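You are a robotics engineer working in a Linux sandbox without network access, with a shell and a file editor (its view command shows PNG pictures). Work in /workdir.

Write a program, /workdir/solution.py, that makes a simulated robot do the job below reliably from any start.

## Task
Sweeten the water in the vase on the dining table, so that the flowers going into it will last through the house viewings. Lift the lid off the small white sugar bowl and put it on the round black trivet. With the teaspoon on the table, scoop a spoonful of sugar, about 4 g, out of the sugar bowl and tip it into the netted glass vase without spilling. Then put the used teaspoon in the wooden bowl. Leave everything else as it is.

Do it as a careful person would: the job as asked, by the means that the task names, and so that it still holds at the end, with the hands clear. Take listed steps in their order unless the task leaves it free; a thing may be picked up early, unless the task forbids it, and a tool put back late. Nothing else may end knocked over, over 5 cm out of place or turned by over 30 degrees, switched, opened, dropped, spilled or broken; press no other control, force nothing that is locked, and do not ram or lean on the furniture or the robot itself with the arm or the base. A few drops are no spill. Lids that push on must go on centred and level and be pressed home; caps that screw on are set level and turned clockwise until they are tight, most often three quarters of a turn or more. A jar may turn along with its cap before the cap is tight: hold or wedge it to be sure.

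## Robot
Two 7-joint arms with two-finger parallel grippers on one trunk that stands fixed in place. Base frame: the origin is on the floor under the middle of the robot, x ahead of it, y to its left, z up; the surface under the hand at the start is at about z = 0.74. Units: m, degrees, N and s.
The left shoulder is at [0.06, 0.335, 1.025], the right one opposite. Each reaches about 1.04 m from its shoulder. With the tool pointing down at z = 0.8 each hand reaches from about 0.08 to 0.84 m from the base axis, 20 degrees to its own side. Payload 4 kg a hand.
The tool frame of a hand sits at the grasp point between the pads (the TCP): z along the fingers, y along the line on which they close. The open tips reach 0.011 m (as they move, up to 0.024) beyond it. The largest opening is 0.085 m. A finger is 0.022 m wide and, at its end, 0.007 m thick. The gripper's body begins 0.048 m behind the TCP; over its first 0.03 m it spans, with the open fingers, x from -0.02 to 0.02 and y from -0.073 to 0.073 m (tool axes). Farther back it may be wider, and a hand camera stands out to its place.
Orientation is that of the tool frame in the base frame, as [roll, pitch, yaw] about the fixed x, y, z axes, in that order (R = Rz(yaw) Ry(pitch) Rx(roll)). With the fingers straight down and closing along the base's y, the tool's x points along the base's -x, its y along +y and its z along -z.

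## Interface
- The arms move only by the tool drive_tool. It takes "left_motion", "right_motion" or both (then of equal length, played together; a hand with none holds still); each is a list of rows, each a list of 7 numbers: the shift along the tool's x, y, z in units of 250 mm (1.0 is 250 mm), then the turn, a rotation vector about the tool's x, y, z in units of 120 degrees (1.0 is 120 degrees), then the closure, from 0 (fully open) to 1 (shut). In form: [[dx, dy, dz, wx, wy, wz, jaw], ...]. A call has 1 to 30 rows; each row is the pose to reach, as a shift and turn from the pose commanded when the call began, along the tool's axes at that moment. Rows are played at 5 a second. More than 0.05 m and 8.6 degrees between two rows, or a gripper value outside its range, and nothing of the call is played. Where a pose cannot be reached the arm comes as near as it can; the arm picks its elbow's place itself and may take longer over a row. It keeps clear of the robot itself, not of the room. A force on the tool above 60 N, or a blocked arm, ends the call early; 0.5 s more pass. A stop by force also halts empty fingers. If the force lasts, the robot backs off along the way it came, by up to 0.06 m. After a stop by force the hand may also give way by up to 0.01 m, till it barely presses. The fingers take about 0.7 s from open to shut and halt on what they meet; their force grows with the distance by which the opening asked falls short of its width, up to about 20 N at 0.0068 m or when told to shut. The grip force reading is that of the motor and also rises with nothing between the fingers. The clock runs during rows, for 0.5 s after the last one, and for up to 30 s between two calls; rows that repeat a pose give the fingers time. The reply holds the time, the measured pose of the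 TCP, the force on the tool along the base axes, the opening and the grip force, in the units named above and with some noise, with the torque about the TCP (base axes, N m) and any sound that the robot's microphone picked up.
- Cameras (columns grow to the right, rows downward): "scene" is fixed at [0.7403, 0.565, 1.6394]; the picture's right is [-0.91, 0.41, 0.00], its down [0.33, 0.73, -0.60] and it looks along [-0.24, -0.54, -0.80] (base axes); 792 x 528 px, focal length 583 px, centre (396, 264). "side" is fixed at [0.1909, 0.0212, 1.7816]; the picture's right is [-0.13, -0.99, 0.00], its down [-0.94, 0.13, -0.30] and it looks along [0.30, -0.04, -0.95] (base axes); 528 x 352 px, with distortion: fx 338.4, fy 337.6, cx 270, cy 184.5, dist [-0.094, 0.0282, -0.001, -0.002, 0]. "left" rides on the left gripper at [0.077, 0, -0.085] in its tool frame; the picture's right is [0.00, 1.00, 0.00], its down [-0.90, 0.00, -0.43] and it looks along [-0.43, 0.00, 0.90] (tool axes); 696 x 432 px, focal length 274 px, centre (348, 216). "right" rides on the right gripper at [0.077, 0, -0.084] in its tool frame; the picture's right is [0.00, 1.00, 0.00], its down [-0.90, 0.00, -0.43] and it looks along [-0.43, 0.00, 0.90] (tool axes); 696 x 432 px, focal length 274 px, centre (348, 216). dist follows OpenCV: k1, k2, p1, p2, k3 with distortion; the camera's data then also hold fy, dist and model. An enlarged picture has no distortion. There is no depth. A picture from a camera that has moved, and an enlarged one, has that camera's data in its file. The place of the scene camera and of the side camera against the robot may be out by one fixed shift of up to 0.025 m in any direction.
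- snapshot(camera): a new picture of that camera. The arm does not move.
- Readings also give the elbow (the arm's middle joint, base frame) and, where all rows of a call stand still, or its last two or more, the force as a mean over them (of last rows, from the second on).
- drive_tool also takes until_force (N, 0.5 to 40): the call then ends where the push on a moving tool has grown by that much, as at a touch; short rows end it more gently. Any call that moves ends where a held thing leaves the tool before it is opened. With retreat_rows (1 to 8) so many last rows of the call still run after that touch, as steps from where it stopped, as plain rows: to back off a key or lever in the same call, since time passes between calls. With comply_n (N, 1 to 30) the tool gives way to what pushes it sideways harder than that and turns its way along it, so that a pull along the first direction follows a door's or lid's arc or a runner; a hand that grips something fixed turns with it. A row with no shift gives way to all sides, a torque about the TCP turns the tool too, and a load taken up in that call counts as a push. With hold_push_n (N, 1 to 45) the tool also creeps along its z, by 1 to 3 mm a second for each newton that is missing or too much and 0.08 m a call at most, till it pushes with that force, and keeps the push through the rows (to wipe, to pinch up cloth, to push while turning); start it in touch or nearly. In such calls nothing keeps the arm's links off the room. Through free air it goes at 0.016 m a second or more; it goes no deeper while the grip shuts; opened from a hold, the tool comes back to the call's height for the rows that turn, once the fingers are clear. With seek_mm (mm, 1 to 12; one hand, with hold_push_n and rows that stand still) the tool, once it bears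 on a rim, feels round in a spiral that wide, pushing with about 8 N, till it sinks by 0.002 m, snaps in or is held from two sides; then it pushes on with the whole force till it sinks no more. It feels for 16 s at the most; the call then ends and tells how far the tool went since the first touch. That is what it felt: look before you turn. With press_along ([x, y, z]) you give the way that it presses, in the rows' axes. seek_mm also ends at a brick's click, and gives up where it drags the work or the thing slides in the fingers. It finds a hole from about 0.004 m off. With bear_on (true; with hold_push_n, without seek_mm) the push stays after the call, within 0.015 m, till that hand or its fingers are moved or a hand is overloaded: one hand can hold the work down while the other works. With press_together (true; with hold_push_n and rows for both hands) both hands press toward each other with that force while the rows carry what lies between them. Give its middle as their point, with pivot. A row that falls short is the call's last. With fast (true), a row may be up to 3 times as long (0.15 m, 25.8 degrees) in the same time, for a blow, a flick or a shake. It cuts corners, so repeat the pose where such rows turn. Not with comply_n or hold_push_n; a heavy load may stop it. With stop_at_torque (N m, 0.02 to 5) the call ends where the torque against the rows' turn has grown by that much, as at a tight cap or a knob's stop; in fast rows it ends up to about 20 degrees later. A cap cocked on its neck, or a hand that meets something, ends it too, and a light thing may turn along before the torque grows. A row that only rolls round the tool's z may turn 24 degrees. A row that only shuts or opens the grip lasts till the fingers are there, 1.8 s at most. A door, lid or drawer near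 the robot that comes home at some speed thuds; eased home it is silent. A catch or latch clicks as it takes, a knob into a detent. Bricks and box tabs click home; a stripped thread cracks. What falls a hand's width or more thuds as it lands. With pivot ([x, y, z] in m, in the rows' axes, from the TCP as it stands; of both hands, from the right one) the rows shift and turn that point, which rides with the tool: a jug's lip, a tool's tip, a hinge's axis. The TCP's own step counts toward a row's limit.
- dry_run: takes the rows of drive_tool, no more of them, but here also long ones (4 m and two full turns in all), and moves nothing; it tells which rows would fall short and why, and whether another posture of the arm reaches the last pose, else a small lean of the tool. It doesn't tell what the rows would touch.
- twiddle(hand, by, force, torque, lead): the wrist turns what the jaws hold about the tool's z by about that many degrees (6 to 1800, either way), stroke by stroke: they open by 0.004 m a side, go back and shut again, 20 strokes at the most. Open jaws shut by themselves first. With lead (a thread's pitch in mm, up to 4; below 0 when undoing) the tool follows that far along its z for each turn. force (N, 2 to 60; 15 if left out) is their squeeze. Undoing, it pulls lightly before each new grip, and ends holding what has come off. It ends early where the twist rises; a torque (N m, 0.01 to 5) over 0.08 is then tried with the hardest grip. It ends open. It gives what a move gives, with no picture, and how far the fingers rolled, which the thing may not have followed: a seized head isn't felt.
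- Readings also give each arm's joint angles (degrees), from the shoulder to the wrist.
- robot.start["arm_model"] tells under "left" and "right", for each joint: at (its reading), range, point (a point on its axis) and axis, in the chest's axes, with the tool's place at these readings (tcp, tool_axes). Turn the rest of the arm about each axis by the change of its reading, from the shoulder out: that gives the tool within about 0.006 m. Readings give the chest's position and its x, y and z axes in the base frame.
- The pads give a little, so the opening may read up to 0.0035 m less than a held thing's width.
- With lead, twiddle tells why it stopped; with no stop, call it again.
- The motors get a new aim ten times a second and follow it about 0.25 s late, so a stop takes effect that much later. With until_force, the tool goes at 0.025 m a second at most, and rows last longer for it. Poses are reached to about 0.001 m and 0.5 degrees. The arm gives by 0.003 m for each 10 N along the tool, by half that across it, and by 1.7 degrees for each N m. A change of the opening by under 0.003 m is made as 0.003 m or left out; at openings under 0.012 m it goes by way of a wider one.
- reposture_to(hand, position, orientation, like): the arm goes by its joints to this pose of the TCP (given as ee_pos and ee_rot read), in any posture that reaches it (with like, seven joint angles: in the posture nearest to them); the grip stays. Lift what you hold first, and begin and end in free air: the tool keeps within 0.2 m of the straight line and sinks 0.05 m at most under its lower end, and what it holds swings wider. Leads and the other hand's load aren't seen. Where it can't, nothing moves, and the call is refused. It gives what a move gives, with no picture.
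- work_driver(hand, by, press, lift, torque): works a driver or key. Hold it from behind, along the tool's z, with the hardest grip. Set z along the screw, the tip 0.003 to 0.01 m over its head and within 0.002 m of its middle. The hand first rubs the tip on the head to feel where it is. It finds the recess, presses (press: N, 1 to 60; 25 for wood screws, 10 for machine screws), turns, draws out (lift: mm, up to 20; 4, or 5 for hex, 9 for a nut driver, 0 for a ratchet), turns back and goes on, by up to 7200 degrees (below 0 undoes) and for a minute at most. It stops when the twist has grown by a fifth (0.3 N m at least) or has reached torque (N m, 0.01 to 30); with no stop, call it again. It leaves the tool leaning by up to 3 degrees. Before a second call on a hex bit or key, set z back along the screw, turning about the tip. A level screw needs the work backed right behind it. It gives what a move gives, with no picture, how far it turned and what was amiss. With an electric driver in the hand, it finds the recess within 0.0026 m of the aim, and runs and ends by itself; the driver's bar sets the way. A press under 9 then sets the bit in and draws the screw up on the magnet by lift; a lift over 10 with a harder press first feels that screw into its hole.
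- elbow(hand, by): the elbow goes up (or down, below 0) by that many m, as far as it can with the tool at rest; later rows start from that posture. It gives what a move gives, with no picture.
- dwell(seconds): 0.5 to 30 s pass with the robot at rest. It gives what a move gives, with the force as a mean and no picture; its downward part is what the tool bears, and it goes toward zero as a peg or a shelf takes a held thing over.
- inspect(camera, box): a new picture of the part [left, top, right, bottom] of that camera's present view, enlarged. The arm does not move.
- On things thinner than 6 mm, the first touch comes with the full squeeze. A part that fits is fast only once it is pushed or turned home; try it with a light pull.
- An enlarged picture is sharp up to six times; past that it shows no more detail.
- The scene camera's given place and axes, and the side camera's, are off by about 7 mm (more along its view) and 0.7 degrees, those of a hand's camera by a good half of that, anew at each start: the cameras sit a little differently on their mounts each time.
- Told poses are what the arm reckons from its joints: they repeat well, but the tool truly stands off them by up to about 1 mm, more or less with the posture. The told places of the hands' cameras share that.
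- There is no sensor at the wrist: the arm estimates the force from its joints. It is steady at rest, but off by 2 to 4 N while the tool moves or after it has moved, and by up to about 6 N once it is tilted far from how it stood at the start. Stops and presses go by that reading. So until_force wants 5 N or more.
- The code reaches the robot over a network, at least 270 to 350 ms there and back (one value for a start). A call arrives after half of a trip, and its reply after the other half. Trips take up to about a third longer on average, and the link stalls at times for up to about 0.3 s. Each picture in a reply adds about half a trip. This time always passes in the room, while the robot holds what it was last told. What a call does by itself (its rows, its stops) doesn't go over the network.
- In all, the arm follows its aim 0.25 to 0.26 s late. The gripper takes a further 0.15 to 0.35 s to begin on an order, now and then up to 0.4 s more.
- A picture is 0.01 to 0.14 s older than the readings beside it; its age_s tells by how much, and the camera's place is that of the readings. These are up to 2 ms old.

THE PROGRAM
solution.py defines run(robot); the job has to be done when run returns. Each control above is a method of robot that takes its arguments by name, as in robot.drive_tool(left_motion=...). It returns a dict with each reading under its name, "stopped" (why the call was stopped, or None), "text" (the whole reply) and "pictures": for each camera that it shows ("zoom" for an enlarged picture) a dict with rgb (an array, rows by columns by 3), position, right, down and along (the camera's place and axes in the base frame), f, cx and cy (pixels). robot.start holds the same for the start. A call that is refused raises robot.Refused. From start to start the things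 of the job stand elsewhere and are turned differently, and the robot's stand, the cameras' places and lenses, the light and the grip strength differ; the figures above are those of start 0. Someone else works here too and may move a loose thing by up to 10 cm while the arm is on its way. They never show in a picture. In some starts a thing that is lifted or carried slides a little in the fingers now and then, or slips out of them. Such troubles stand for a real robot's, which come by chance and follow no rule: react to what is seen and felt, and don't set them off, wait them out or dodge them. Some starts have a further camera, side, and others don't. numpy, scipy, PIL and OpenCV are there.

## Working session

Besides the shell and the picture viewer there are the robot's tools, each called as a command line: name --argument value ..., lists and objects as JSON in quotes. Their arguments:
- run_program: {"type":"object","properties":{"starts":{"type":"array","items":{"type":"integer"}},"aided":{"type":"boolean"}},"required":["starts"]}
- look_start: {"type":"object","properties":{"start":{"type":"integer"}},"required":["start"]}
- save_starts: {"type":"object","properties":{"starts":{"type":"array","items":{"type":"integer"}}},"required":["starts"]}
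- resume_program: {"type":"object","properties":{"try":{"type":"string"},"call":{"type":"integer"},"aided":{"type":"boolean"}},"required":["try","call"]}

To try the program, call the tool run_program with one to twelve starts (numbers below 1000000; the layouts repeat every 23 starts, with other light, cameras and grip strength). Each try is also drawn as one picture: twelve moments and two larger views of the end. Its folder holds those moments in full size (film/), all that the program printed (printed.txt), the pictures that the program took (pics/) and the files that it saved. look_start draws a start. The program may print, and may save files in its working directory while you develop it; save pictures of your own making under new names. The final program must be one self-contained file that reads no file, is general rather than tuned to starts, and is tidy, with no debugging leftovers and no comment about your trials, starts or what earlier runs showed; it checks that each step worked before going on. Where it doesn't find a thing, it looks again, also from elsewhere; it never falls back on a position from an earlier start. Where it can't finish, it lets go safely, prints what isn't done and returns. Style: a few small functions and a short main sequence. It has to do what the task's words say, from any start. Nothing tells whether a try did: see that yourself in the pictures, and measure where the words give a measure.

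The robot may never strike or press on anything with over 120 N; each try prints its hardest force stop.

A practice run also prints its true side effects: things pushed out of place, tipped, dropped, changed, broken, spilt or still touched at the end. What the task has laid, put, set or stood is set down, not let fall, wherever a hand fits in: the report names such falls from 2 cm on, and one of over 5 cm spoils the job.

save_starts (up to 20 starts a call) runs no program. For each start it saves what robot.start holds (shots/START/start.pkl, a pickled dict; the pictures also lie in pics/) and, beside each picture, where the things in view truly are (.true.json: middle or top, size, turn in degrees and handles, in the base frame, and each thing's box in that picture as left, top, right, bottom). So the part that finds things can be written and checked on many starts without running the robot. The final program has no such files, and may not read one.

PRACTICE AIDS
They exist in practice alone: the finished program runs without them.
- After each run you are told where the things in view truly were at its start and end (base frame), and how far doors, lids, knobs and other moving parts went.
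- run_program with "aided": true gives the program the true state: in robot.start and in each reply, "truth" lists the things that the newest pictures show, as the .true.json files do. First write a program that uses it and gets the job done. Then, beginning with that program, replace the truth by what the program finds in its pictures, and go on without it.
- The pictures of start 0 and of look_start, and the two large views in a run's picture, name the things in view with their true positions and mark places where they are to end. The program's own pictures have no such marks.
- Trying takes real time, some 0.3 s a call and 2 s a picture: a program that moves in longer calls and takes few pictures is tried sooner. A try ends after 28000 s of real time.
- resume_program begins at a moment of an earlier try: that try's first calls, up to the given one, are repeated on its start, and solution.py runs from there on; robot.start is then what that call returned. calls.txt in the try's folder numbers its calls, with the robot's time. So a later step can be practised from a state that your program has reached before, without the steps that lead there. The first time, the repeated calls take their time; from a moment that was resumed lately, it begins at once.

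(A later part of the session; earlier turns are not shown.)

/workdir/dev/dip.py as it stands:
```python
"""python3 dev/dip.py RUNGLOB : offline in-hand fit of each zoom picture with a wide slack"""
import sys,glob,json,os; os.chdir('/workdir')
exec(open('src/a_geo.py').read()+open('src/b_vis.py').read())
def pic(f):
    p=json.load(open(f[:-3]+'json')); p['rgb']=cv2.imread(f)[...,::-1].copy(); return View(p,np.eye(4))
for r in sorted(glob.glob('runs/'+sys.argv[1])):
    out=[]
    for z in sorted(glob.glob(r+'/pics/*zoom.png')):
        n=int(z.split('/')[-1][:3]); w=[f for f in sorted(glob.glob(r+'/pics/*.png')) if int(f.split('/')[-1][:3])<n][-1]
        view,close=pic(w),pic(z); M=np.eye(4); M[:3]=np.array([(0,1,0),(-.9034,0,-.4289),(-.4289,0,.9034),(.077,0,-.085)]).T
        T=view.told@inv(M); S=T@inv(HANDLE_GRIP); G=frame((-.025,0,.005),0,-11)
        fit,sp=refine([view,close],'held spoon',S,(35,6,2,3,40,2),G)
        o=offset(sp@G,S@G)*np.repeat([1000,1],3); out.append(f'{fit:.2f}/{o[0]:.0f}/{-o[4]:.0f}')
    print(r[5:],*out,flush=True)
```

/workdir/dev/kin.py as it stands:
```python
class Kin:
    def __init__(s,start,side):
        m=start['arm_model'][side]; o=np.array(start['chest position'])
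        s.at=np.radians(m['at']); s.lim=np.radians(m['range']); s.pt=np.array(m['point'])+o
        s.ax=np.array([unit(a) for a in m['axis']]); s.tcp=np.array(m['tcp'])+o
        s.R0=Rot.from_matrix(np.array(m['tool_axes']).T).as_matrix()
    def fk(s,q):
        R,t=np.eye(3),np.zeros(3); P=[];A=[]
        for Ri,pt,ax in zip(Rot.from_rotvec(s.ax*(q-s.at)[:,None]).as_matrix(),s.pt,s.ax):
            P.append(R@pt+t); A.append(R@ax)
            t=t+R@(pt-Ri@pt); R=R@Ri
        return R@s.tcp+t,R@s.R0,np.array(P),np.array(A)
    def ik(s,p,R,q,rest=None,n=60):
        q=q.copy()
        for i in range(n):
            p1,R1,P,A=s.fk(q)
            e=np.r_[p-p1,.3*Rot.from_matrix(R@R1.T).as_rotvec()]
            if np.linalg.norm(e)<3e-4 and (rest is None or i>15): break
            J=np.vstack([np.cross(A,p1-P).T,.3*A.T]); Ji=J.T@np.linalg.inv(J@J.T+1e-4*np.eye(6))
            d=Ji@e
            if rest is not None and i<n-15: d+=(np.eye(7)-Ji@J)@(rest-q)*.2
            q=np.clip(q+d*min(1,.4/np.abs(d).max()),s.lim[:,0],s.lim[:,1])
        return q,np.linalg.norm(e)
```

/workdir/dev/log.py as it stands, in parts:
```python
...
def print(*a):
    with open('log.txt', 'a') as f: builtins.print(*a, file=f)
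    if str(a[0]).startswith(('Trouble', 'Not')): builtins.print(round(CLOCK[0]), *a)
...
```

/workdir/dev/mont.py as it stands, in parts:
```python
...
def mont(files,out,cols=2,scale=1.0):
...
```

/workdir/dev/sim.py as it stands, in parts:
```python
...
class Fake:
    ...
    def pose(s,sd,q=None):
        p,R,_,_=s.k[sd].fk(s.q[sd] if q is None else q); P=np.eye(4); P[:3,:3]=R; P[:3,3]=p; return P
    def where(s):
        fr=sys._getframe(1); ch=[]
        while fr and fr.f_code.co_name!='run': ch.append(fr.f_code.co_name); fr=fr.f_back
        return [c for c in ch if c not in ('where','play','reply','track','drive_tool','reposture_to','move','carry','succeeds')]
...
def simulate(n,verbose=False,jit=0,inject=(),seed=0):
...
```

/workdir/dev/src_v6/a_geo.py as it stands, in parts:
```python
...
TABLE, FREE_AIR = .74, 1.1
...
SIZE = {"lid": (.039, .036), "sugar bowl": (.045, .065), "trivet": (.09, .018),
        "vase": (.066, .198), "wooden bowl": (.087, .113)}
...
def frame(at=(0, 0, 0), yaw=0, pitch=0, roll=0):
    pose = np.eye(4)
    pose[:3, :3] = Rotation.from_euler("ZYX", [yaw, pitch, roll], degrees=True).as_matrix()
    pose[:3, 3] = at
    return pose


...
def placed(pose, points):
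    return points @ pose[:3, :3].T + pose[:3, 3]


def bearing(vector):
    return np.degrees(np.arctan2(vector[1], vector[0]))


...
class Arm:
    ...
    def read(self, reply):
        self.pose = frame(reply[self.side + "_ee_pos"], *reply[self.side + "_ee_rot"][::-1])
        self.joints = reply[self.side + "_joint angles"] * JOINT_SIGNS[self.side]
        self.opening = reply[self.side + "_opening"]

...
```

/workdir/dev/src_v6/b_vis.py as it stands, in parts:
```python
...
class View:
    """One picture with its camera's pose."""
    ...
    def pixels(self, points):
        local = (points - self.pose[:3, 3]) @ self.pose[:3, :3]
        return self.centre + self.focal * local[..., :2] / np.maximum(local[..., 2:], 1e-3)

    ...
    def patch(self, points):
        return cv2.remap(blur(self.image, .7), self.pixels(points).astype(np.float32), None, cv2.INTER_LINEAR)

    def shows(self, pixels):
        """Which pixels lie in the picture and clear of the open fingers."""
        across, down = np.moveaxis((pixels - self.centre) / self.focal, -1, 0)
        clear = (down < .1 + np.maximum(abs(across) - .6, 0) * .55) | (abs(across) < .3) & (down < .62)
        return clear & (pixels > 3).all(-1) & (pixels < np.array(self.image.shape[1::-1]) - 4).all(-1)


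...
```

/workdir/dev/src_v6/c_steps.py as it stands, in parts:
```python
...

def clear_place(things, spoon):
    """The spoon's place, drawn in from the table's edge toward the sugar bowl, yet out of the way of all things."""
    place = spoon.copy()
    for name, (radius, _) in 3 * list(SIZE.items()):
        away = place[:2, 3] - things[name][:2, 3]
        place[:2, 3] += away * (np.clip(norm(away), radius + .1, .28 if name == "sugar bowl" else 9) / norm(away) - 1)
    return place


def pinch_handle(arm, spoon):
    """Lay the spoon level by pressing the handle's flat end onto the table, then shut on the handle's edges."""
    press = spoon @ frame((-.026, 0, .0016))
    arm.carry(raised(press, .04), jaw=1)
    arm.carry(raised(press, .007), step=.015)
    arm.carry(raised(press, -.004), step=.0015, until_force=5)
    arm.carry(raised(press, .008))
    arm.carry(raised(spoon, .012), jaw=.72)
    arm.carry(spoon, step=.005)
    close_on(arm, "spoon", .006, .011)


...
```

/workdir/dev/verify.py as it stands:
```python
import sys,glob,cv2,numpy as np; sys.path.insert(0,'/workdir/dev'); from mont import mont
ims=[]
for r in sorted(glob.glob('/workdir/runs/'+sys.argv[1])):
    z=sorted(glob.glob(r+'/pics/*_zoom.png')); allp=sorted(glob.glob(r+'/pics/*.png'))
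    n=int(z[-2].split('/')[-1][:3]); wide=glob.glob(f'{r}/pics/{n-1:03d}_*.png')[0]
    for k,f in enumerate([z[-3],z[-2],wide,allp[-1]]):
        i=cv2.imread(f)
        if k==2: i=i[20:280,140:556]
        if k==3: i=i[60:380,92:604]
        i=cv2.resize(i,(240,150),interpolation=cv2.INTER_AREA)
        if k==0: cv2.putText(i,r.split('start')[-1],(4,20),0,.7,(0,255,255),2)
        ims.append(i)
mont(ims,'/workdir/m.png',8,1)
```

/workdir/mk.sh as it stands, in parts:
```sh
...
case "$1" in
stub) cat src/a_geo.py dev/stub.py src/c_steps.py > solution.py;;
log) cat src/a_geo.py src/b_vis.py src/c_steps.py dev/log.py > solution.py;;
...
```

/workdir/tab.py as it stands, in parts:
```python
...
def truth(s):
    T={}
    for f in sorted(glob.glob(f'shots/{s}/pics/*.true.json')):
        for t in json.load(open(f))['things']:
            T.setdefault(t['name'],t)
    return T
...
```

View /workdir/m.png

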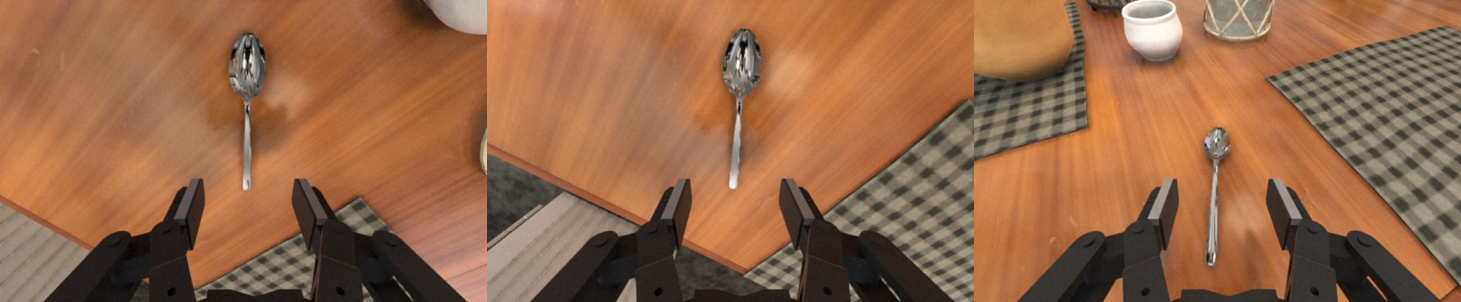

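run_program --starts '[142,143,144,145,146,147,148,149,150,151,152,158]'

```text
start 142: the program ran to its end; ended at 240 s after 91 calls; force stops 0; side effects: none; picture: runs/052_start142/film.png
truly, at the start (base frame, m): sugar bowl lid middle [0.63, -0.25, 0.816], turned -90.0 degrees; trivet middle [0.62, 0.02, 0.749], turned -90.0 degrees; teaspoon middle [0.658, -0.596, 0.747], turned 122.0 degrees; sugar bowl middle [0.63, -0.25, 0.772], turned -90.0 degrees; netted glass vase middle [1.034, -0.275, 0.839], turned 45.0 degrees; wooden bowl middle [0.336, -0.16, 0.798], turned -113.0 degrees; salt shaker middle [0.45, 0.2, 0.784], turned -90.0 degrees
truly, at the end (base frame, m): sugar bowl lid middle [0.62, 0.019, 0.776], turned -67.0 degrees; trivet middle [0.62, 0.02, 0.749], turned -90.0 degrees; teaspoon middle [0.348, -0.17, 0.791], turned 133.0 degrees; sugar bowl middle [0.63, -0.25, 0.772], turned -90.0 degrees; netted glass vase middle [1.034, -0.275, 0.839], turned 45.0 degrees; wooden bowl middle [0.336, -0.16, 0.798], turned -113.0 degrees

start 143: the program ran to its end; ended at 236 s after 90 calls; force stops 0; side effects: none; picture: runs/052_start143/film.png
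truly, at the start (base frame, m): sugar bowl lid middle [0.68, -0.1, 0.816], turned -90.0 degrees; trivet middle [0.67, 0.17, 0.749], turned -90.0 degrees; teaspoon middle [0.456, -0.466, 0.747], turned 60.0 degrees; sugar bowl middle [0.68, -0.1, 0.772], turned -90.0 degrees; netted glass vase middle [0.923, -0.112, 0.839], turned 59.0 degrees; wooden bowl middle [0.444, -0.213, 0.798], turned 136.0 degrees; checked place mat middle [0.411, -0.016, 0.741], its own corners [[0.262, 0.211, 0.742], [0.264, -0.231, 0.742], [0.556, -0.238, 0.742], [0.555, 0.204, 0.742]], 100% lying open
truly, at the end (base frame, m): sugar bowl lid middle [0.671, 0.17, 0.776], turned -70.0 degrees; trivet middle [0.67, 0.17, 0.749], turned -90.0 degrees; teaspoon middle [0.432, -0.194, 0.797], turned -62.0 degrees; sugar bowl middle [0.68, -0.1, 0.772], turned -90.0 degrees; netted glass vase middle [0.923, -0.112, 0.839], turned 59.0 degrees; wooden bowl middle [0.444, -0.213, 0.798], turned 137.0 degrees

start 144: the program ran to its end; ended at 249 s after 91 calls; force stops 0; side effects: none; picture: runs/052_start144/film.png
truly, at the start (base frame, m): sugar bowl lid middle [0.73, 0.05, 0.816], turned -90.0 degrees; trivet middle [0.72, 0.32, 0.749], turned -90.0 degrees; teaspoon middle [0.472, -0.302, 0.747], turned -64.0 degrees; sugar bowl middle [0.73, 0.05, 0.772], turned -90.0 degrees; netted glass vase middle [0.896, 0.054, 0.839], turned -44.0 degrees; wooden bowl middle [0.441, -0.064, 0.798], turned -47.0 degrees; checked place mat middle [0.461, 0.134, 0.741], its own corners [[0.313, 0.361, 0.742], [0.314, -0.081, 0.742], [0.606, -0.088, 0.742], [0.605, 0.354, 0.742]], 100% lying open
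truly, at the end (base frame, m): sugar bowl lid middle [0.72, 0.32, 0.776], turned -75.0 degrees; trivet middle [0.72, 0.32, 0.749], turned -90.0 degrees; teaspoon middle [0.427, -0.056, 0.79], turned -21.0 degrees; sugar bowl middle [0.73, 0.05, 0.772], turned -90.0 degrees; netted glass vase middle [0.896, 0.054, 0.839], turned -44.0 degrees; wooden bowl middle [0.441, -0.064, 0.798], turned -47.0 degrees

start 145: the program ran to its end; ended at 348 s after 122 calls; force stops 0; side effects: none; picture: runs/052_start145/film.png
truly, at the start (base frame, m): sugar bowl lid middle [0.63, -0.05, 0.816], turned -90.0 degrees; trivet middle [0.62, 0.22, 0.749], turned -90.0 degrees; teaspoon middle [0.555, -0.433, 0.747], turned -156.0 degrees; sugar bowl middle [0.63, -0.05, 0.772], turned -90.0 degrees; netted glass vase middle [0.86, -0.076, 0.839], turned -118.0 degrees; wooden bowl middle [0.33, 0.084, 0.798], turned -178.0 degrees; checked place mat middle [0.361, 0.034, 0.741], its own corners [[0.213, 0.261, 0.742], [0.214, -0.181, 0.742], [0.506, -0.188, 0.742], [0.505, 0.254, 0.742]], 100% lying open
truly, at the end (base frame, m): sugar bowl lid middle [0.62, 0.221, 0.776], turned -54.0 degrees; trivet middle [0.62, 0.22, 0.749], turned -90.0 degrees; teaspoon middle [0.344, 0.102, 0.796], turned -124.0 degrees; sugar bowl middle [0.63, -0.05, 0.772], turned -90.0 degrees; netted glass vase middle [0.86, -0.076, 0.839], turned -118.0 degrees; wooden bowl middle [0.33, 0.084, 0.798], turned -178.0 degrees
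Trouble: the spoon slipped out

start 146: the program ran to its end; ended at 246 s after 91 calls; force stops 0; side effects: none; picture: runs/052_start146/film.png
truly, at the start (base frame, m): sugar bowl lid middle [0.63, 0.0, 0.816], turned -90.0 degrees; trivet middle [0.62, 0.27, 0.749], turned -90.0 degrees; teaspoon middle [0.67, -0.201, 0.747], turned -101.0 degrees; sugar bowl middle [0.63, 0.0, 0.772], turned -90.0 degrees; netted glass vase middle [0.859, -0.049, 0.839], turned -13.0 degrees; wooden bowl middle [0.311, -0.117, 0.799], turned 6.0 degrees; checked place mat middle [0.361, 0.084, 0.741], its own corners [[0.213, 0.311, 0.742], [0.214, -0.131, 0.742], [0.506, -0.138, 0.742], [0.505, 0.304, 0.742]], 100% lying open
truly, at the end (base frame, m): sugar bowl lid middle [0.621, 0.27, 0.776], turned -56.0 degrees; trivet middle [0.62, 0.27, 0.749], turned -90.0 degrees; teaspoon middle [0.321, -0.129, 0.79], turned 137.0 degrees; sugar bowl middle [0.63, 0.0, 0.772], turned -90.0 degrees; netted glass vase middle [0.859, -0.049, 0.839], turned -13.0 degrees; wooden bowl middle [0.311, -0.117, 0.798], turned 6.0 degrees

start 147: the program ran to its end; ended at 244 s after 91 calls; force stops 0; side effects: none; picture: runs/052_start147/film.png
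truly, at the start (base frame, m): sugar bowl lid middle [0.63, -0.1, 0.816], turned -90.0 degrees; trivet middle [0.62, 0.17, 0.749], turned -90.0 degrees; teaspoon middle [0.493, -0.299, 0.747], turned -174.0 degrees; sugar bowl middle [0.63, -0.1, 0.772], turned -90.0 degrees; netted glass vase middle [0.826, -0.163, 0.839], turned 89.0 degrees; wooden bowl middle [0.329, -0.042, 0.798], turned 10.0 degrees; salt shaker middle [0.45, 0.35, 0.784], turned -90.0 degrees; checked place mat middle [0.361, -0.016, 0.741], its own corners [[0.212, 0.211, 0.742], [0.214, -0.231, 0.742], [0.506, -0.238, 0.742], [0.505, 0.204, 0.742]], 100% lying open
truly, at the end (base frame, m): sugar bowl lid middle [0.621, 0.17, 0.776], turned -68.0 degrees; trivet middle [0.62, 0.17, 0.749], turned -90.0 degrees; teaspoon middle [0.337, -0.029, 0.789], turned -117.0 degrees; sugar bowl middle [0.63, -0.1, 0.772], turned -90.0 degrees; netted glass vase middle [0.826, -0.163, 0.839], turned 89.0 degrees; wooden bowl middle [0.329, -0.042, 0.798], turned 10.0 degrees

start 148: the program ran to its end; ended at 255 s after 93 calls; force stops 0; side effects: none; picture: runs/052_start148/film.png
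truly, at the start (base frame, m): sugar bowl lid middle [0.68, -0.1, 0.816], turned -90.0 degrees; trivet middle [0.67, 0.17, 0.749], turned -90.0 degrees; teaspoon middle [0.682, -0.443, 0.747], turned 11.0 degrees; sugar bowl middle [0.68, -0.1, 0.772], turned -90.0 degrees; netted glass vase middle [0.951, -0.132, 0.839], turned -44.0 degrees; wooden bowl middle [0.419, -0.175, 0.798], turned 177.0 degrees; checked place mat middle [0.411, -0.016, 0.741], its own corners [[0.263, 0.211, 0.742], [0.264, -0.231, 0.742], [0.556, -0.238, 0.742], [0.555, 0.204, 0.742]], 100% lying open; salt shaker middle [0.5, 0.35, 0.784], turned -90.0 degrees
truly, at the end (base frame, m): sugar bowl lid middle [0.671, 0.171, 0.776], turned -70.0 degrees; trivet middle [0.67, 0.17, 0.749], turned -90.0 degrees; teaspoon middle [0.412, -0.161, 0.791], turned -64.0 degrees; sugar bowl middle [0.68, -0.1, 0.772], turned -90.0 degrees; netted glass vase middle [0.951, -0.132, 0.839], turned -44.0 degrees; wooden bowl middle [0.419, -0.175, 0.798], turned 177.0 degrees

start 149: the program ran to its end; ended at 422 s after 160 calls; force stops 0; side effects: none; picture: runs/052_start149/film.png
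truly, at the start (base frame, m): sugar bowl lid middle [0.63, -0.25, 0.816], turned -90.0 degrees; trivet middle [0.62, 0.02, 0.749], turned -90.0 degrees; teaspoon middle [0.624, -0.418, 0.747], turned -11.0 degrees; sugar bowl middle [0.63, -0.25, 0.772], turned -90.0 degrees; netted glass vase middle [1.031, -0.27, 0.839], turned 44.0 degrees; wooden bowl middle [0.341, -0.113, 0.798], turned -71.0 degrees; salt shaker middle [0.45, 0.2, 0.784], turned -90.0 degrees; checked place mat middle [0.361, -0.166, 0.741], its own corners [[0.212, 0.061, 0.742], [0.214, -0.381, 0.742], [0.506, -0.388, 0.742], [0.505, 0.054, 0.742]], 100% lying open
truly, at the end (base frame, m): sugar bowl lid middle [0.619, 0.021, 0.776], turned -67.0 degrees; trivet middle [0.62, 0.02, 0.749], turned -90.0 degrees; teaspoon middle [0.357, -0.127, 0.795], turned 138.0 degrees; sugar bowl middle [0.63, -0.25, 0.772], turned -90.0 degrees; netted glass vase middle [1.031, -0.27, 0.839], turned 44.0 degrees; wooden bowl middle [0.341, -0.113, 0.798], turned -71.0 degrees
Trouble: the spoon slipped out
Trouble: the spoon slipped out

start 150: the program ran to its end; ended at 231 s after 91 calls; force stops 0; side effects: none; picture: runs/052_start150/film.png
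truly, at the start (base frame, m): sugar bowl lid middle [0.63, 0.0, 0.816], turned -90.0 degrees; trivet middle [0.62, 0.27, 0.749], turned -90.0 degrees; teaspoon middle [0.566, -0.329, 0.747], turned -51.0 degrees; sugar bowl middle [0.63, 0.0, 0.772], turned -90.0 degrees; netted glass vase middle [0.897, -0.005, 0.839], turned -48.0 degrees; wooden bowl middle [0.398, -0.082, 0.798], turned -159.0 degrees; checked place mat middle [0.361, 0.084, 0.741], its own corners [[0.213, 0.311, 0.742], [0.214, -0.131, 0.742], [0.506, -0.138, 0.742], [0.505, 0.304, 0.742]], 100% lying open
truly, at the end (base frame, m): sugar bowl lid middle [0.62, 0.27, 0.776], turned -46.0 degrees; trivet middle [0.62, 0.27, 0.749], turned -90.0 degrees; teaspoon middle [0.385, -0.073, 0.79], turned -28.0 degrees; sugar bowl middle [0.63, 0.0, 0.772], turned -90.0 degrees; netted glass vase middle [0.897, -0.005, 0.839], turned -48.0 degrees; wooden bowl middle [0.398, -0.083, 0.798], turned -159.0 degrees

start 151: the program ran to its end; ended at 259 s after 92 calls; force stops 0; side effects: none; picture: runs/052_start151/film.png
truly, at the start (base frame, m): sugar bowl lid middle [0.63, -0.25, 0.816], turned -90.0 degrees; trivet middle [0.62, 0.02, 0.749], turned -90.0 degrees; teaspoon middle [0.413, -0.523, 0.747], turned 16.0 degrees; sugar bowl middle [0.63, -0.25, 0.772], turned -90.0 degrees; netted glass vase middle [1.033, -0.294, 0.839], turned 113.0 degrees; wooden bowl middle [0.345, -0.282, 0.798], turned 97.0 degrees; salt shaker middle [0.45, 0.2, 0.784], turned -90.0 degrees; checked place mat middle [0.361, -0.166, 0.741], its own corners [[0.212, 0.061, 0.742], [0.214, -0.381, 0.742], [0.506, -0.388, 0.742], [0.505, 0.054, 0.742]], 100% lying open
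truly, at the end (base frame, m): sugar bowl lid middle [0.621, 0.02, 0.776], turned -67.0 degrees; trivet middle [0.62, 0.02, 0.749], turned -90.0 degrees; teaspoon middle [0.344, -0.261, 0.795], turned -89.0 degrees; sugar bowl middle [0.63, -0.251, 0.772], turned -90.0 degrees; netted glass vase middle [1.033, -0.294, 0.839], turned 112.0 degrees; wooden bowl middle [0.345, -0.282, 0.798], turned 97.0 degrees

start 152: the program ran to its end; ended at 245 s after 92 calls; force stops 0; side effects: none; picture: runs/052_start152/film.png
truly, at the start (base frame, m): sugar bowl lid middle [0.63, -0.05, 0.816], turned -90.0 degrees; trivet middle [0.62, 0.22, 0.749], turned -90.0 degrees; teaspoon middle [0.435, -0.373, 0.747], turned -35.0 degrees; sugar bowl middle [0.63, -0.05, 0.772], turned -90.0 degrees; netted glass vase middle [0.954, -0.045, 0.839], turned 0.0 degrees; wooden bowl middle [0.288, -0.01, 0.798], turned -112.0 degrees; checked place mat middle [0.361, 0.034, 0.741], its own corners [[0.212, 0.261, 0.742], [0.214, -0.181, 0.742], [0.506, -0.188, 0.742], [0.505, 0.254, 0.742]], 100% lying open; salt shaker middle [0.45, 0.4, 0.784], turned -90.0 degrees
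truly, at the end (base frame, m): sugar bowl lid middle [0.62, 0.221, 0.776], turned -57.0 degrees; trivet middle [0.62, 0.22, 0.749], turned -90.0 degrees; teaspoon middle [0.3, 0.001, 0.79], turned -139.0 degrees; sugar bowl middle [0.63, -0.05, 0.772], turned -90.0 degrees; netted glass vase middle [0.954, -0.045, 0.839], turned 0.0 degrees; wooden bowl middle [0.288, -0.01, 0.798], turned -112.0 degrees

start 158: the program ran to its end; ended at 246 s after 91 calls; force stops 0; side effects: none; picture: runs/052_start158/film.png
truly, at the start (base frame, m): sugar bowl lid middle [0.63, 0.45, 0.816], turned -90.0 degrees; trivet middle [0.62, 0.72, 0.749], turned -90.0 degrees; teaspoon middle [0.629, 0.104, 0.747], turned 32.0 degrees; sugar bowl middle [0.63, 0.45, 0.772], turned -90.0 degrees; netted glass vase middle [1.023, 0.444, 0.839], turned 125.0 degrees; wooden bowl middle [0.397, 0.32, 0.799], turned -133.0 degrees; checked place mat middle [0.362, 0.534, 0.741], its own corners [[0.213, 0.761, 0.742], [0.214, 0.319, 0.742], [0.506, 0.312, 0.742], [0.505, 0.754, 0.742]], 100% lying open
truly, at the end (base frame, m): sugar bowl lid middle [0.621, 0.719, 0.776], turned -68.0 degrees; trivet middle [0.62, 0.72, 0.749], turned -90.0 degrees; teaspoon middle [0.399, 0.341, 0.796], turned -102.0 degrees; sugar bowl middle [0.63, 0.45, 0.772], turned -90.0 degrees; netted glass vase middle [1.023, 0.444, 0.839], turned 125.0 degrees; wooden bowl middle [0.397, 0.32, 0.799], turned -133.0 degrees
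```

```bash
cd /workdir; python3 dev/verify.py '052_*'; python3 dev/dip.py '052_start1[45][3589]'; python3 dev/dip.py '052_start151'
```

```text
052_start143 1.00/4/1 0.85/3/1 0.75/3/-2 0.81/4/-1 0.93/3/-1 1.04/3/-1
052_start145 1.09/-1/1 0.91/1/4 0.85/1/0 0.81/1/-1 0.74/5/5 1.03/8/5
052_start148 1.10/-1/1 0.85/-0/0 0.86/-1/-1 0.86/-1/-2 0.94/-1/-1 1.08/-1/-1
052_start149 1.10/1/1 1.04/1/0 0.78/1/1 0.83/1/-1 0.81/1/-1 0.83/1/-1 1.07/1/-1
052_start158 1.06/-4/1 0.82/-4/1 0.70/-3/1 0.84/-3/0 0.96/-4/0 1.10/-3/0
052_start151 0.93/-0/-2 0.87/-0/0 0.80/-0/-1 0.89/-0/-1 0.94/-0/-1 1.06/0/-1
```

View /workdir/m.png

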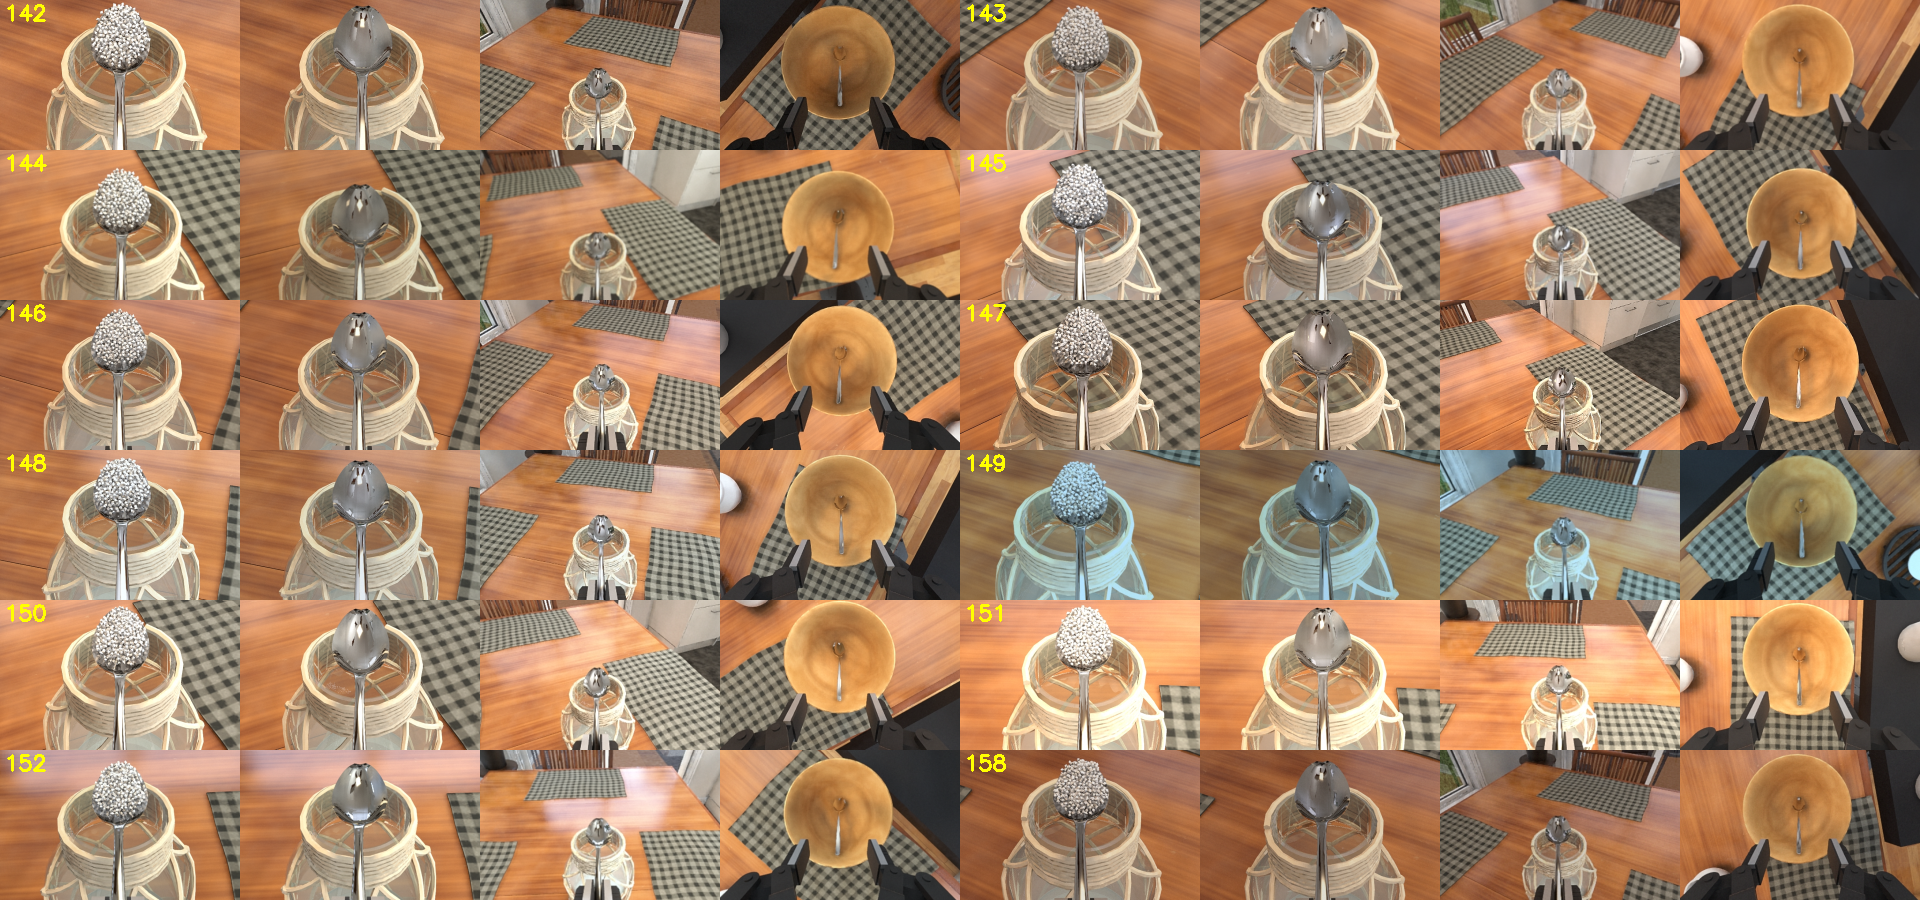

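```bash
cd /workdir && cat tab.py; cat dev/inject_mat.py; python3 - <<'E'
import numpy as np,cv2
from tab import truth
M=np.full((900,1100,3),255,np.uint8); px=lambda p:(int(550+p[0]*1000),int(380-p[1]*1000))
mats=[((-.418,-.135),(-.124,.308)),((.12,-.433),(.565,-.14))]
for a,b in mats: cv2.rectangle(M,px(a),px(b),(190,220,190),-1)
cv2.circle(M,px((0,0)),45,(0,0,0),1); cv2.circle(M,px((-.01,.27)),90,(0,0,0),1)
out=[]
for n in range(23):
    T=truth(n); c=np.array(T['sugar bowl']['centre'][:2]); s=np.array(T['teaspoon']['centre'][:2])-c; y=np.radians(T['teaspoon']['yaw']); d=np.array([np.cos(y),np.sin(y)])
    P=s+np.linspace(-.07,.07,15)[:,None]*d
    gap=min(np.linalg.norm(np.maximum(np.maximum(np.array(a)-P,P-b),0),axis=1).min() for a,b in mats)
    w=np.array(T['wooden bowl']['centre'][:2])-c; v=np.array(T['netted glass vase']['centre'][:2])-c
    out.append((round(gap*1000),round(np.linalg.norm(w-s)*1000)))
    cv2.arrowedLine(M,px(P[0]),px(P[-1]),(0,0,255),2); cv2.putText(M,str(n),px(s),0,.5,(0,0,0),1); cv2.circle(M,px(w),4,(0,120,200),-1); cv2.putText(M,str(n),px(w),0,.4,(0,120,200),1); cv2.circle(M,px(v),4,(200,100,0),-1)
print(sorted(out)); cv2.imwrite('m.png',cv2.resize(M,None,fx=.7,fy=.7,interpolation=cv2.INTER_AREA))
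E
```

```text
import json,glob,pickle,sys
def truth(s):
    T={}
    for f in sorted(glob.glob(f'shots/{s}/pics/*.true.json')):
        for t in json.load(open(f))['things']:
            T.setdefault(t['name'],t)
    return T
if __name__=='__main__':
  for s in range(40):
    T=truth(s); st=pickle.load(open(f'shots/{s}/start.pkl','rb'))
    o=f'{s:2d} '
    for n,k in [('teaspoon','sp'),('sugar bowl','sb'),('trivet','tr'),('netted glass vase','va'),('wooden bowl','wb')]:
        t=T.get(n)
        o+=f"{k} {t['centre'][0]:.3f},{t['centre'][1]:.3f},{t['foot_top_z'][0]:.3f} y{t['yaw']:.0f} | " if t else k+' none | '
    print(o, 'side' in st['pictures'], [n for n in T if n not in('teaspoon','sugar bowl','trivet','netted glass vase','wooden bowl','sugar bowl lid','checked place mat','salt shaker')])
  for n in ['teaspoon','sugar bowl','sugar bowl lid','trivet','netted glass vase','wooden bowl']:
    print(n,set(tuple(truth(s)[n]['size']) for s in range(40) if n in truth(s)))

def move_lid(arms, things):
    if "x" in things: return
    things["x"] = 1
    c = things["lid"][:3, 3]; mat = np.array([c[0] - .269, c[1] + .084]); s = things["spoon"]
    best = max(([x, y] for x in mat[0] + np.linspace(0, .13, 8) for y in mat[1] + np.linspace(-.21, .15, 19)),
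               key=lambda p: min(norm(things["wooden bowl"][:2, 3] - p) - .2, 0) * 9 - norm(mat + (.08, -.17) - p))
    goal = frame((*best, TABLE + .002), bearing(s[:3, 0]))
    arm = arms[1]; arm.grip = UPRIGHT_GRIP
    def plan(sp, h):
        for f in (0, 180): yield [raised(sp @ frame(yaw=f), .054), sp @ frame(yaw=f)]
    _, p = approach(arm, things, ("spoon", plan), jaw=.3)
    arm.carry(raised(p, .016), jaw=.7); arm.carry(p, until_force=10); close_on(arm, "spoon", .003, .011)
    g = frame(goal[:3, 3], bearing(p[:3, 0])); arm.carry(raised(p, .14), raised(g, .14), raised(g, .01), g); release(arm, .7)
    arm.park()
    for a in arms: look_around(a, 0)
    things["spoon"] = goal; arm.grip = HANDLE_GRIP
    for plan in (as_it_lies,):
        arm.travel(things, ("spoon", plan), jaw=.3); name = "spoon"; locate2(arm, name)
    arm.grip = UPRIGHT_GRIP; arm.travel(things, ("spoon", from_above)); locate2(arm, name)
def locate2(arm, name): look(arm)
def sweeten(*a): pass
def put_away(*a): pass
[(12, 496), (16, 444), (32, 216), (42, 316), (49, 375), (51, 352), (53, 416), (55, 542), (61, 275), (62, 305), (62, 317), (67, 369), (89, 358), (117, 378), (119, 250), (131, 564), (140, 299), (148, 392), (154, 240), (170, 253), (170, 411), (170, 467), (184, 284)]
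```

View /workdir/m.png

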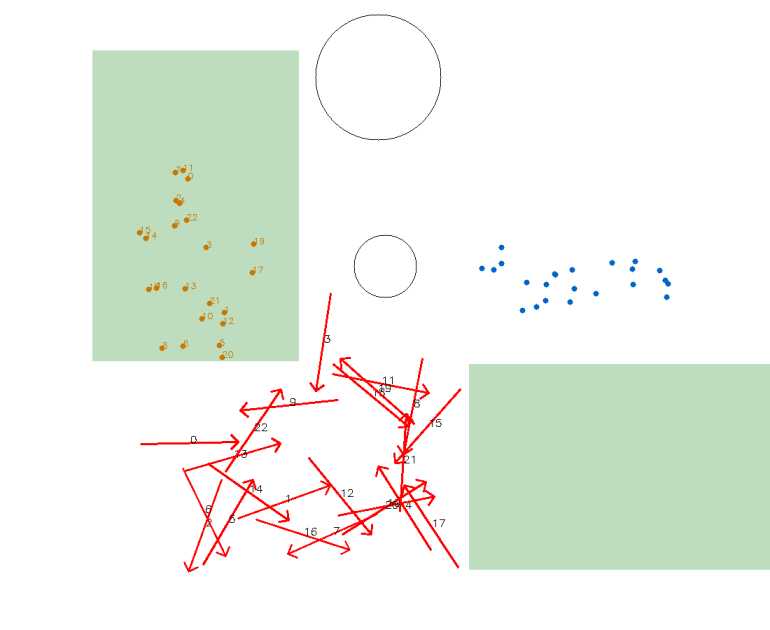

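```bash
cd /workdir && cat > dev/goals.py <<'E'
"""where turn_spoon sets the spoon down and where the low carry ends, against the mats and the table's edge"""
import sys; sys.argv=sys.argv[:1]; __name__='x'
exec(open('/workdir/dev/sim.py').read())
mats=[((-.418,-.135),(-.124,.308)),((.12,-.433),(.565,-.14))]
def gap(pose,c):
    P=placed(pose,np.linspace((-.07,0,0),(.07,0,0),29))[:,:2]-c
    return round(1000*min(np.where((d:=np.maximum(np.array(a)-P,P-b)).max(1)<0,d.max(1),norm(np.maximum(d,0),axis=1)).min() for a,b in mats))
LOG=[]
_t=turn_spoon
def turn_spoon(arms,things,goal):
    c=things['sugar bowl'][:2,3]; LOG.append(f'turn to {(goal[:2,3]-c).round(2)} hd {bearing(goal[:3,0]):.0f} gap {gap(goal,c)}'); _t(arms,things,goal)
_p=scoop
def scoop(arm,things):
    c=things['sugar bowl'][:2,3]; S=arm.pose@inv(arm.grip); LOG.append(f'{arm.side} carry to {(S[:2,3]-c).round(2)} gap {gap(S,c)}'); _p(arm,things)
for n in range(23):
    LOG.clear(); simulate(n); sys.stdout.write(f'{n} {LOG}\n')
E
timeout 570 python3 dev/goals.py; ls runs | grep -E '^04[23]'; ls runs/043_start2/ | head -40 | tr '\n' ' '
```

```text
0 ['turn to [-0.21 -0.19] hd -112 gap -12', 'left carry to [-0.21 -0.19] gap -12']
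1 ['turn to [-0.11 -0.26] hd -14 gap 105', 'left carry to [-0.11 -0.26] gap 105']
2 ['left carry to [-0.16 -0.23] gap 29']
3 ['turn to [-0.09 -0.11] hd 100 gap 21', 'right carry to [-0.09 -0.11] gap 21']
4 ['turn to [ 0.02 -0.28] hd 42 gap 45', 'right carry to [ 0.02 -0.28] gap 45']
5 ['turn to [-0.12 -0.26] hd 78 gap 58', 'right carry to [-0.11 -0.26] gap 57']
6 ['turn to [-0.15 -0.24] hd -105 gap 35', 'left carry to [-0.15 -0.24] gap 35']
7 ['turn to [-0.05 -0.27] hd -22 gap 109', 'left carry to [-0.05 -0.27] gap 109']
8 ['turn to [ 0.04 -0.2 ] hd 72 gap 59', 'right carry to [ 0.04 -0.2 ] gap 59']
9 ['turn to [-0.14 -0.2 ] hd -96 gap -6', 'left carry to [-0.14 -0.2 ] gap -6']
10 ['turn to [ 0.   -0.28] hd 56 gap 79', 'right carry to [ 0.   -0.28] gap 79']
11 ['turn to [-0.01 -0.17] hd 62 gap 99', 'right carry to [-0.01 -0.17] gap 99']
12 ['turn to [-0.05 -0.27] hd -10 gap 104', 'left carry to [-0.05 -0.27] gap 105']
13 ['turn to [-0.17 -0.22] hd 61 gap 23', 'right carry to [-0.17 -0.22] gap 23']
14 ['turn to [-0.14 -0.24] hd -86 gap 35', 'left carry to [-0.14 -0.24] gap 35']
15 ['turn to [ 0.06 -0.23] hd 70 gap 35', 'right carry to [ 0.06 -0.23] gap 35']
16 ['left carry to [-0.08 -0.27] gap 111']
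17 ['turn to [ 0.05 -0.28] hd -15 gap 3', 'left carry to [ 0.05 -0.28] gap 3']
18 ['turn to [-0.02 -0.18] hd 90 gap 104', 'right carry to [-0.02 -0.18] gap 104']
19 ['turn to [-0.01 -0.18] hd 76 gap 117', 'right carry to [-0.01 -0.18] gap 117']
20 ['turn to [-0.   -0.28] hd 54 gap 80', 'left carry to [-0.   -0.28] gap 80']
21 ['turn to [ 0.03 -0.28] hd 65 gap 65', 'right carry to [ 0.03 -0.28] gap 65']
22 ['turn to [-0.17 -0.22] hd -27 gap 52', 'left carry to [-0.17 -0.22] gap 52']
042_start15
042_start2
042_start22
042_start7
043_start15
043_start16
043_start2
043_start7
043_start9
calls.txt film film.png joints.txt log.txt pics printed.txt solution.py v000_survey.pkl v001_survey.pkl v002_survey.pkl v003_survey.pkl v004_survey.pkl v005_survey.pkl v006_spoon.pkl v007_survey.pkl v008_survey.pkl v009_survey.pkl v010_survey.pkl v011_survey.pkl v012_survey.pkl v013_spoon.pkl 
```

```bash
cd /workdir; cat dev/ds.py; cat > dev/bare.py <<'E'
import sys,glob,json,os,pickle,warnings; os.chdir('/workdir'); sys.path[:0]=['/workdir','/workdir/dev']; warnings.filterwarnings('ignore')
exec(open('src/a_geo.py').read()+open('src/b_vis.py').read())
from tab import truth; from mont import mont
from scipy.ndimage import grey_closing, distance_transform_edt
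NAMES = {"lid": "sugar bowl lid", "sugar bowl": "sugar bowl", "trivet": "trivet", "vase": "netted glass vase", "wooden bowl": "wooden bowl", "spoon": "teaspoon"}
def pic(f):
    p=json.load(open(f[:-3]+'json')); p['rgb']=cv2.imread(f)[...,::-1].copy(); return View(p,np.eye(4))
def load(r):
    n=int(r.split('start')[-1]); T=truth(n%23)
    things={k:frame([*T[v]['centre'][:2],TABLE],T[v]['yaw']*(k=='spoon')) for k,v in NAMES.items()}
    return [pic(f) for f in sorted(glob.glob(r+'/pics/*.png')) if '/000_' not in f][:6],things
if __name__=='__main__':
  ims=[]
  for r in sorted(glob.glob('runs/'+sys.argv[1])):
    views,things=load(r); cell=.005
    x,y=np.mgrid[-.35:.35:cell,-.35:.35:cell]; plane=np.dstack([x,y,0*x])+things['spoon'][:3,3]
    shown=np.array([v.shows(v.pixels(plane)) for v in views]); P=np.array([v.patch(plane) for v in views])
    w=np.nan_to_num(np.nanmedian(np.where(shown,(P[...,0]-P[...,2])/(P[...,0]+P[...,2]+.05),np.nan),0))
    col=np.nan_to_num(np.nanmedian(np.where(shown[...,None],P,np.nan),0))
    ims+=[(col[::-1,::-1,::-1]*255).astype(np.uint8),cv2.applyColorMap(np.clip(w[::-1,::-1]*400+50,0,255).astype(np.uint8),cv2.COLORMAP_JET)]
  mont(ims,'m.png',12,1)
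E
python3 dev/bare.py '05[12]_*'
```

```text
import glob,pickle,cv2,numpy as np,sys
sys.path.insert(0,'/workdir/dev'); from mont import mont
def load(f):
    d=pickle.load(open(f,'rb')); d['pic']['rgb']=cv2.imdecode(d['pic']['rgb'],1); d['file']=f; return d
def files(run,tag='*'): return sorted(glob.glob(f'/workdir/runs/{run}/v*_{tag}.pkl'))
if __name__=='__main__':
    fs=sum([files(sys.argv[3],t) for t in sys.argv[4:]],[]); print([f.split('/')[-1] for f in fs])
    mont([load(f)['pic']['rgb'][...,::-1] for f in fs],'/workdir/m.png',int(sys.argv[1]),float(sys.argv[2]))
```

View /workdir/m.png

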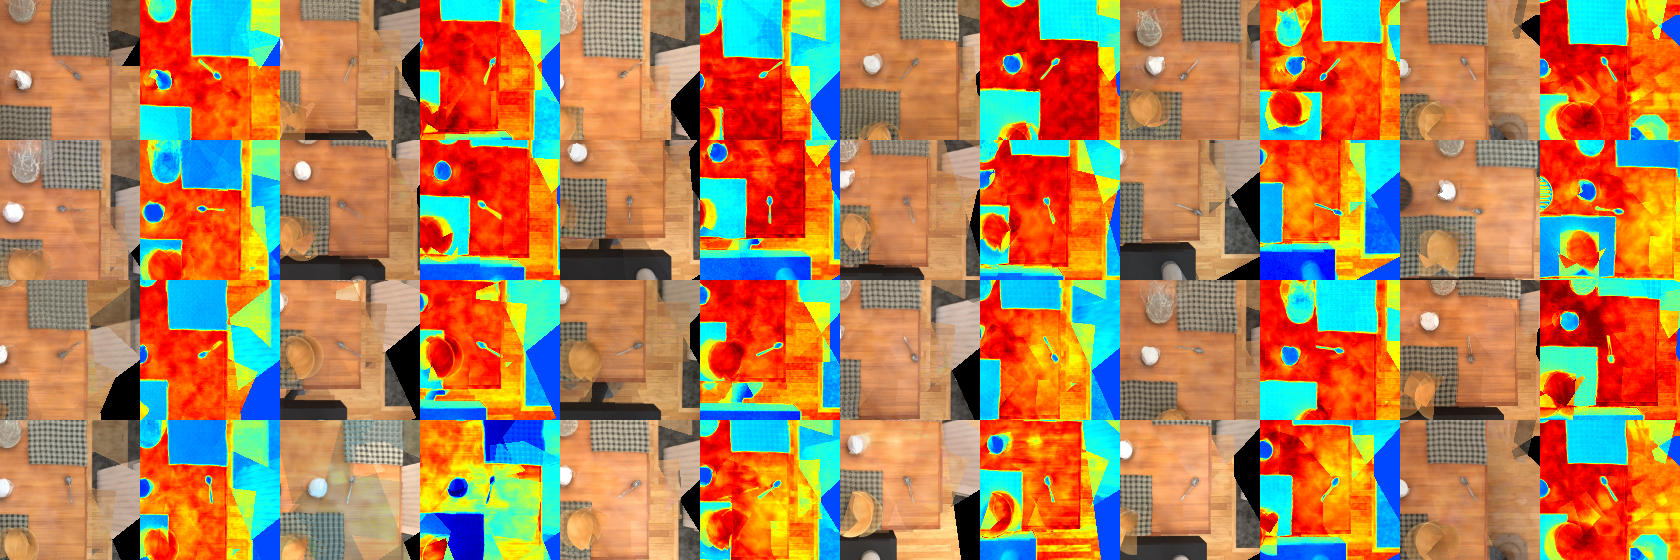

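```bash
cd /workdir && python3 - <<'E'
s=open('src/c_steps.py').read()
old=s[s.index('def clear_place'):s.index('def pinch_handle')]
new='''def clear_place(things, spoon):
    """The spoon moved to the open table across the sugar bowl from the trivet, out of the way of all things."""
    place = spoon.copy()
    place[:2, 3] = 2 * things["sugar bowl"][:2, 3] - things["trivet"][:2, 3]
    for name, (radius, _) in 3 * list(SIZE.items()):
        away = place[:2, 3] - things[name][:2, 3]
        place[:2, 3] += away * max(0, (radius + .1) / norm(away) - 1)
    return place


'''
open('src/c_steps.py','w').write(s.replace(old,new))
E
timeout 280 python3 dev/sim.py; timeout 280 python3 dev/sim.py -j .04
```

```text
n 23 troubled 0 margin pct [11. 21. 25.] elbow [1.13 1.13 1.17] ease [0.4  0.55 0.73] parks 5.30
6/0 {'err': 30, 'cpu': 11.2, 'ease': (-0.74, 'sugar bowl'), 'm': (0, 4, 'scoop<sweeten'), 'e': (0.89, 'scoop<sweeten')} [] 0 
10/0 {'cpu': 52.5, 'ease': (-2.38, 'spoon'), 'm': (37, 4, 'move_lid'), 'e': (1.24, 'close_on<move_lid'), 'err': 0} ['Trouble: out of reach: spoon', 'Trouble: out of reach: spoon'] 11 Not done
11/0 {'cpu': 7.2, 'ease': (0.7, 'sugar bowl'), 'm': (5, 7, 'pour<sweeten'), 'e': (1.17, 'pinch_handle<take_spoon<sweeten'), 'err': 0} [] 0 
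21/0 {'err': 1, 'cpu': 8.0, 'ease': (-0.32, 'spoon'), 'm': (0, 4, 'pinch_handle<turn_spoon<take_spoon'), 'e': (1.07, 'turn_spoon<take_spoon<sweeten')} [] 0 
n 23 troubled 1 margin pct [ 0.   7.4 23. ] elbow [0.89 1.11 1.16] ease [-2.38 -0.19  0.68] parks 6.26
```

```bash
cd /workdir && timeout 570 python3 dev/goals.py
```

```text
0 ['turn to [ 0.01 -0.27] hd -14 gap 42', 'left carry to [ 0.01 -0.27] gap 42']
1 ['turn to [ 0.01 -0.27] hd 71 gap 88', 'right carry to [ 0.01 -0.27] gap 88']
2 ['turn to [ 0.01 -0.27] hd 71 gap 88', 'right carry to [ 0.01 -0.27] gap 88']
3 ['turn to [ 0.01 -0.27] hd 71 gap 88', 'right carry to [ 0.01 -0.27] gap 88']
4 ['turn to [ 0.01 -0.27] hd 52 gap 67', 'right carry to [ 0.01 -0.27] gap 67']
5 ['turn to [ 0.01 -0.27] hd 57 gap 72', 'right carry to [ 0.01 -0.27] gap 72']
6 ['turn to [ 0.01 -0.27] hd -69 gap 85', 'left carry to [ 0.01 -0.27] gap 85']
7 ['turn to [ 0.01 -0.27] hd 71 gap 88', 'right carry to [ 0.01 -0.27] gap 88']
8 ['turn to [ 0.01 -0.27] hd -54 gap 68', 'right carry to [ 0.01 -0.27] gap 69']
9 ['turn to [ 0.01 -0.27] hd 67 gap 82', 'right carry to [ 0.01 -0.27] gap 82']
10 ['turn to [ 0.01 -0.27] hd 57 gap 72', 'right carry to [ 0.01 -0.27] gap 72']
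11 ['turn to [ 0.01 -0.27] hd 52 gap 67', 'right carry to [ 0.01 -0.27] gap 67']
12 ['turn to [ 0.01 -0.27] hd -6 gap 40', 'left carry to [ 0.01 -0.27] gap 40']
13 ['turn to [ 0.01 -0.27] hd 52 gap 67', 'right carry to [ 0.01 -0.27] gap 67']
14 ['left carry to [ 0.01 -0.27] gap 53']
15 ['turn to [ 0.01 -0.27] hd 76 gap 94', 'right carry to [ 0.01 -0.27] gap 94']
16 ['turn to [ 0.01 -0.27] hd 81 gap 99', 'right carry to [ 0.01 -0.27] gap 99']
17 ['turn to [ 0.01 -0.27] hd -16 gap 43', 'left carry to [ 0.01 -0.27] gap 43']
18 ['turn to [ 0.01 -0.27] hd -59 gap 73', 'right carry to [ 0.01 -0.27] gap 73']
19 ['turn to [ 0.01 -0.27] hd 67 gap 82', 'right carry to [ 0.01 -0.27] gap 82']
20 ['turn to [ 0.01 -0.27] hd 45 gap 61', 'left carry to [ 0.01 -0.27] gap 61']
21 ['turn to [ 0.01 -0.27] hd 66 gap 81', 'right carry to [ 0.01 -0.27] gap 81']
22 ['turn to [ 0.01 -0.27] hd 71 gap 88', 'right carry to [ 0.01 -0.27] gap 88']
```

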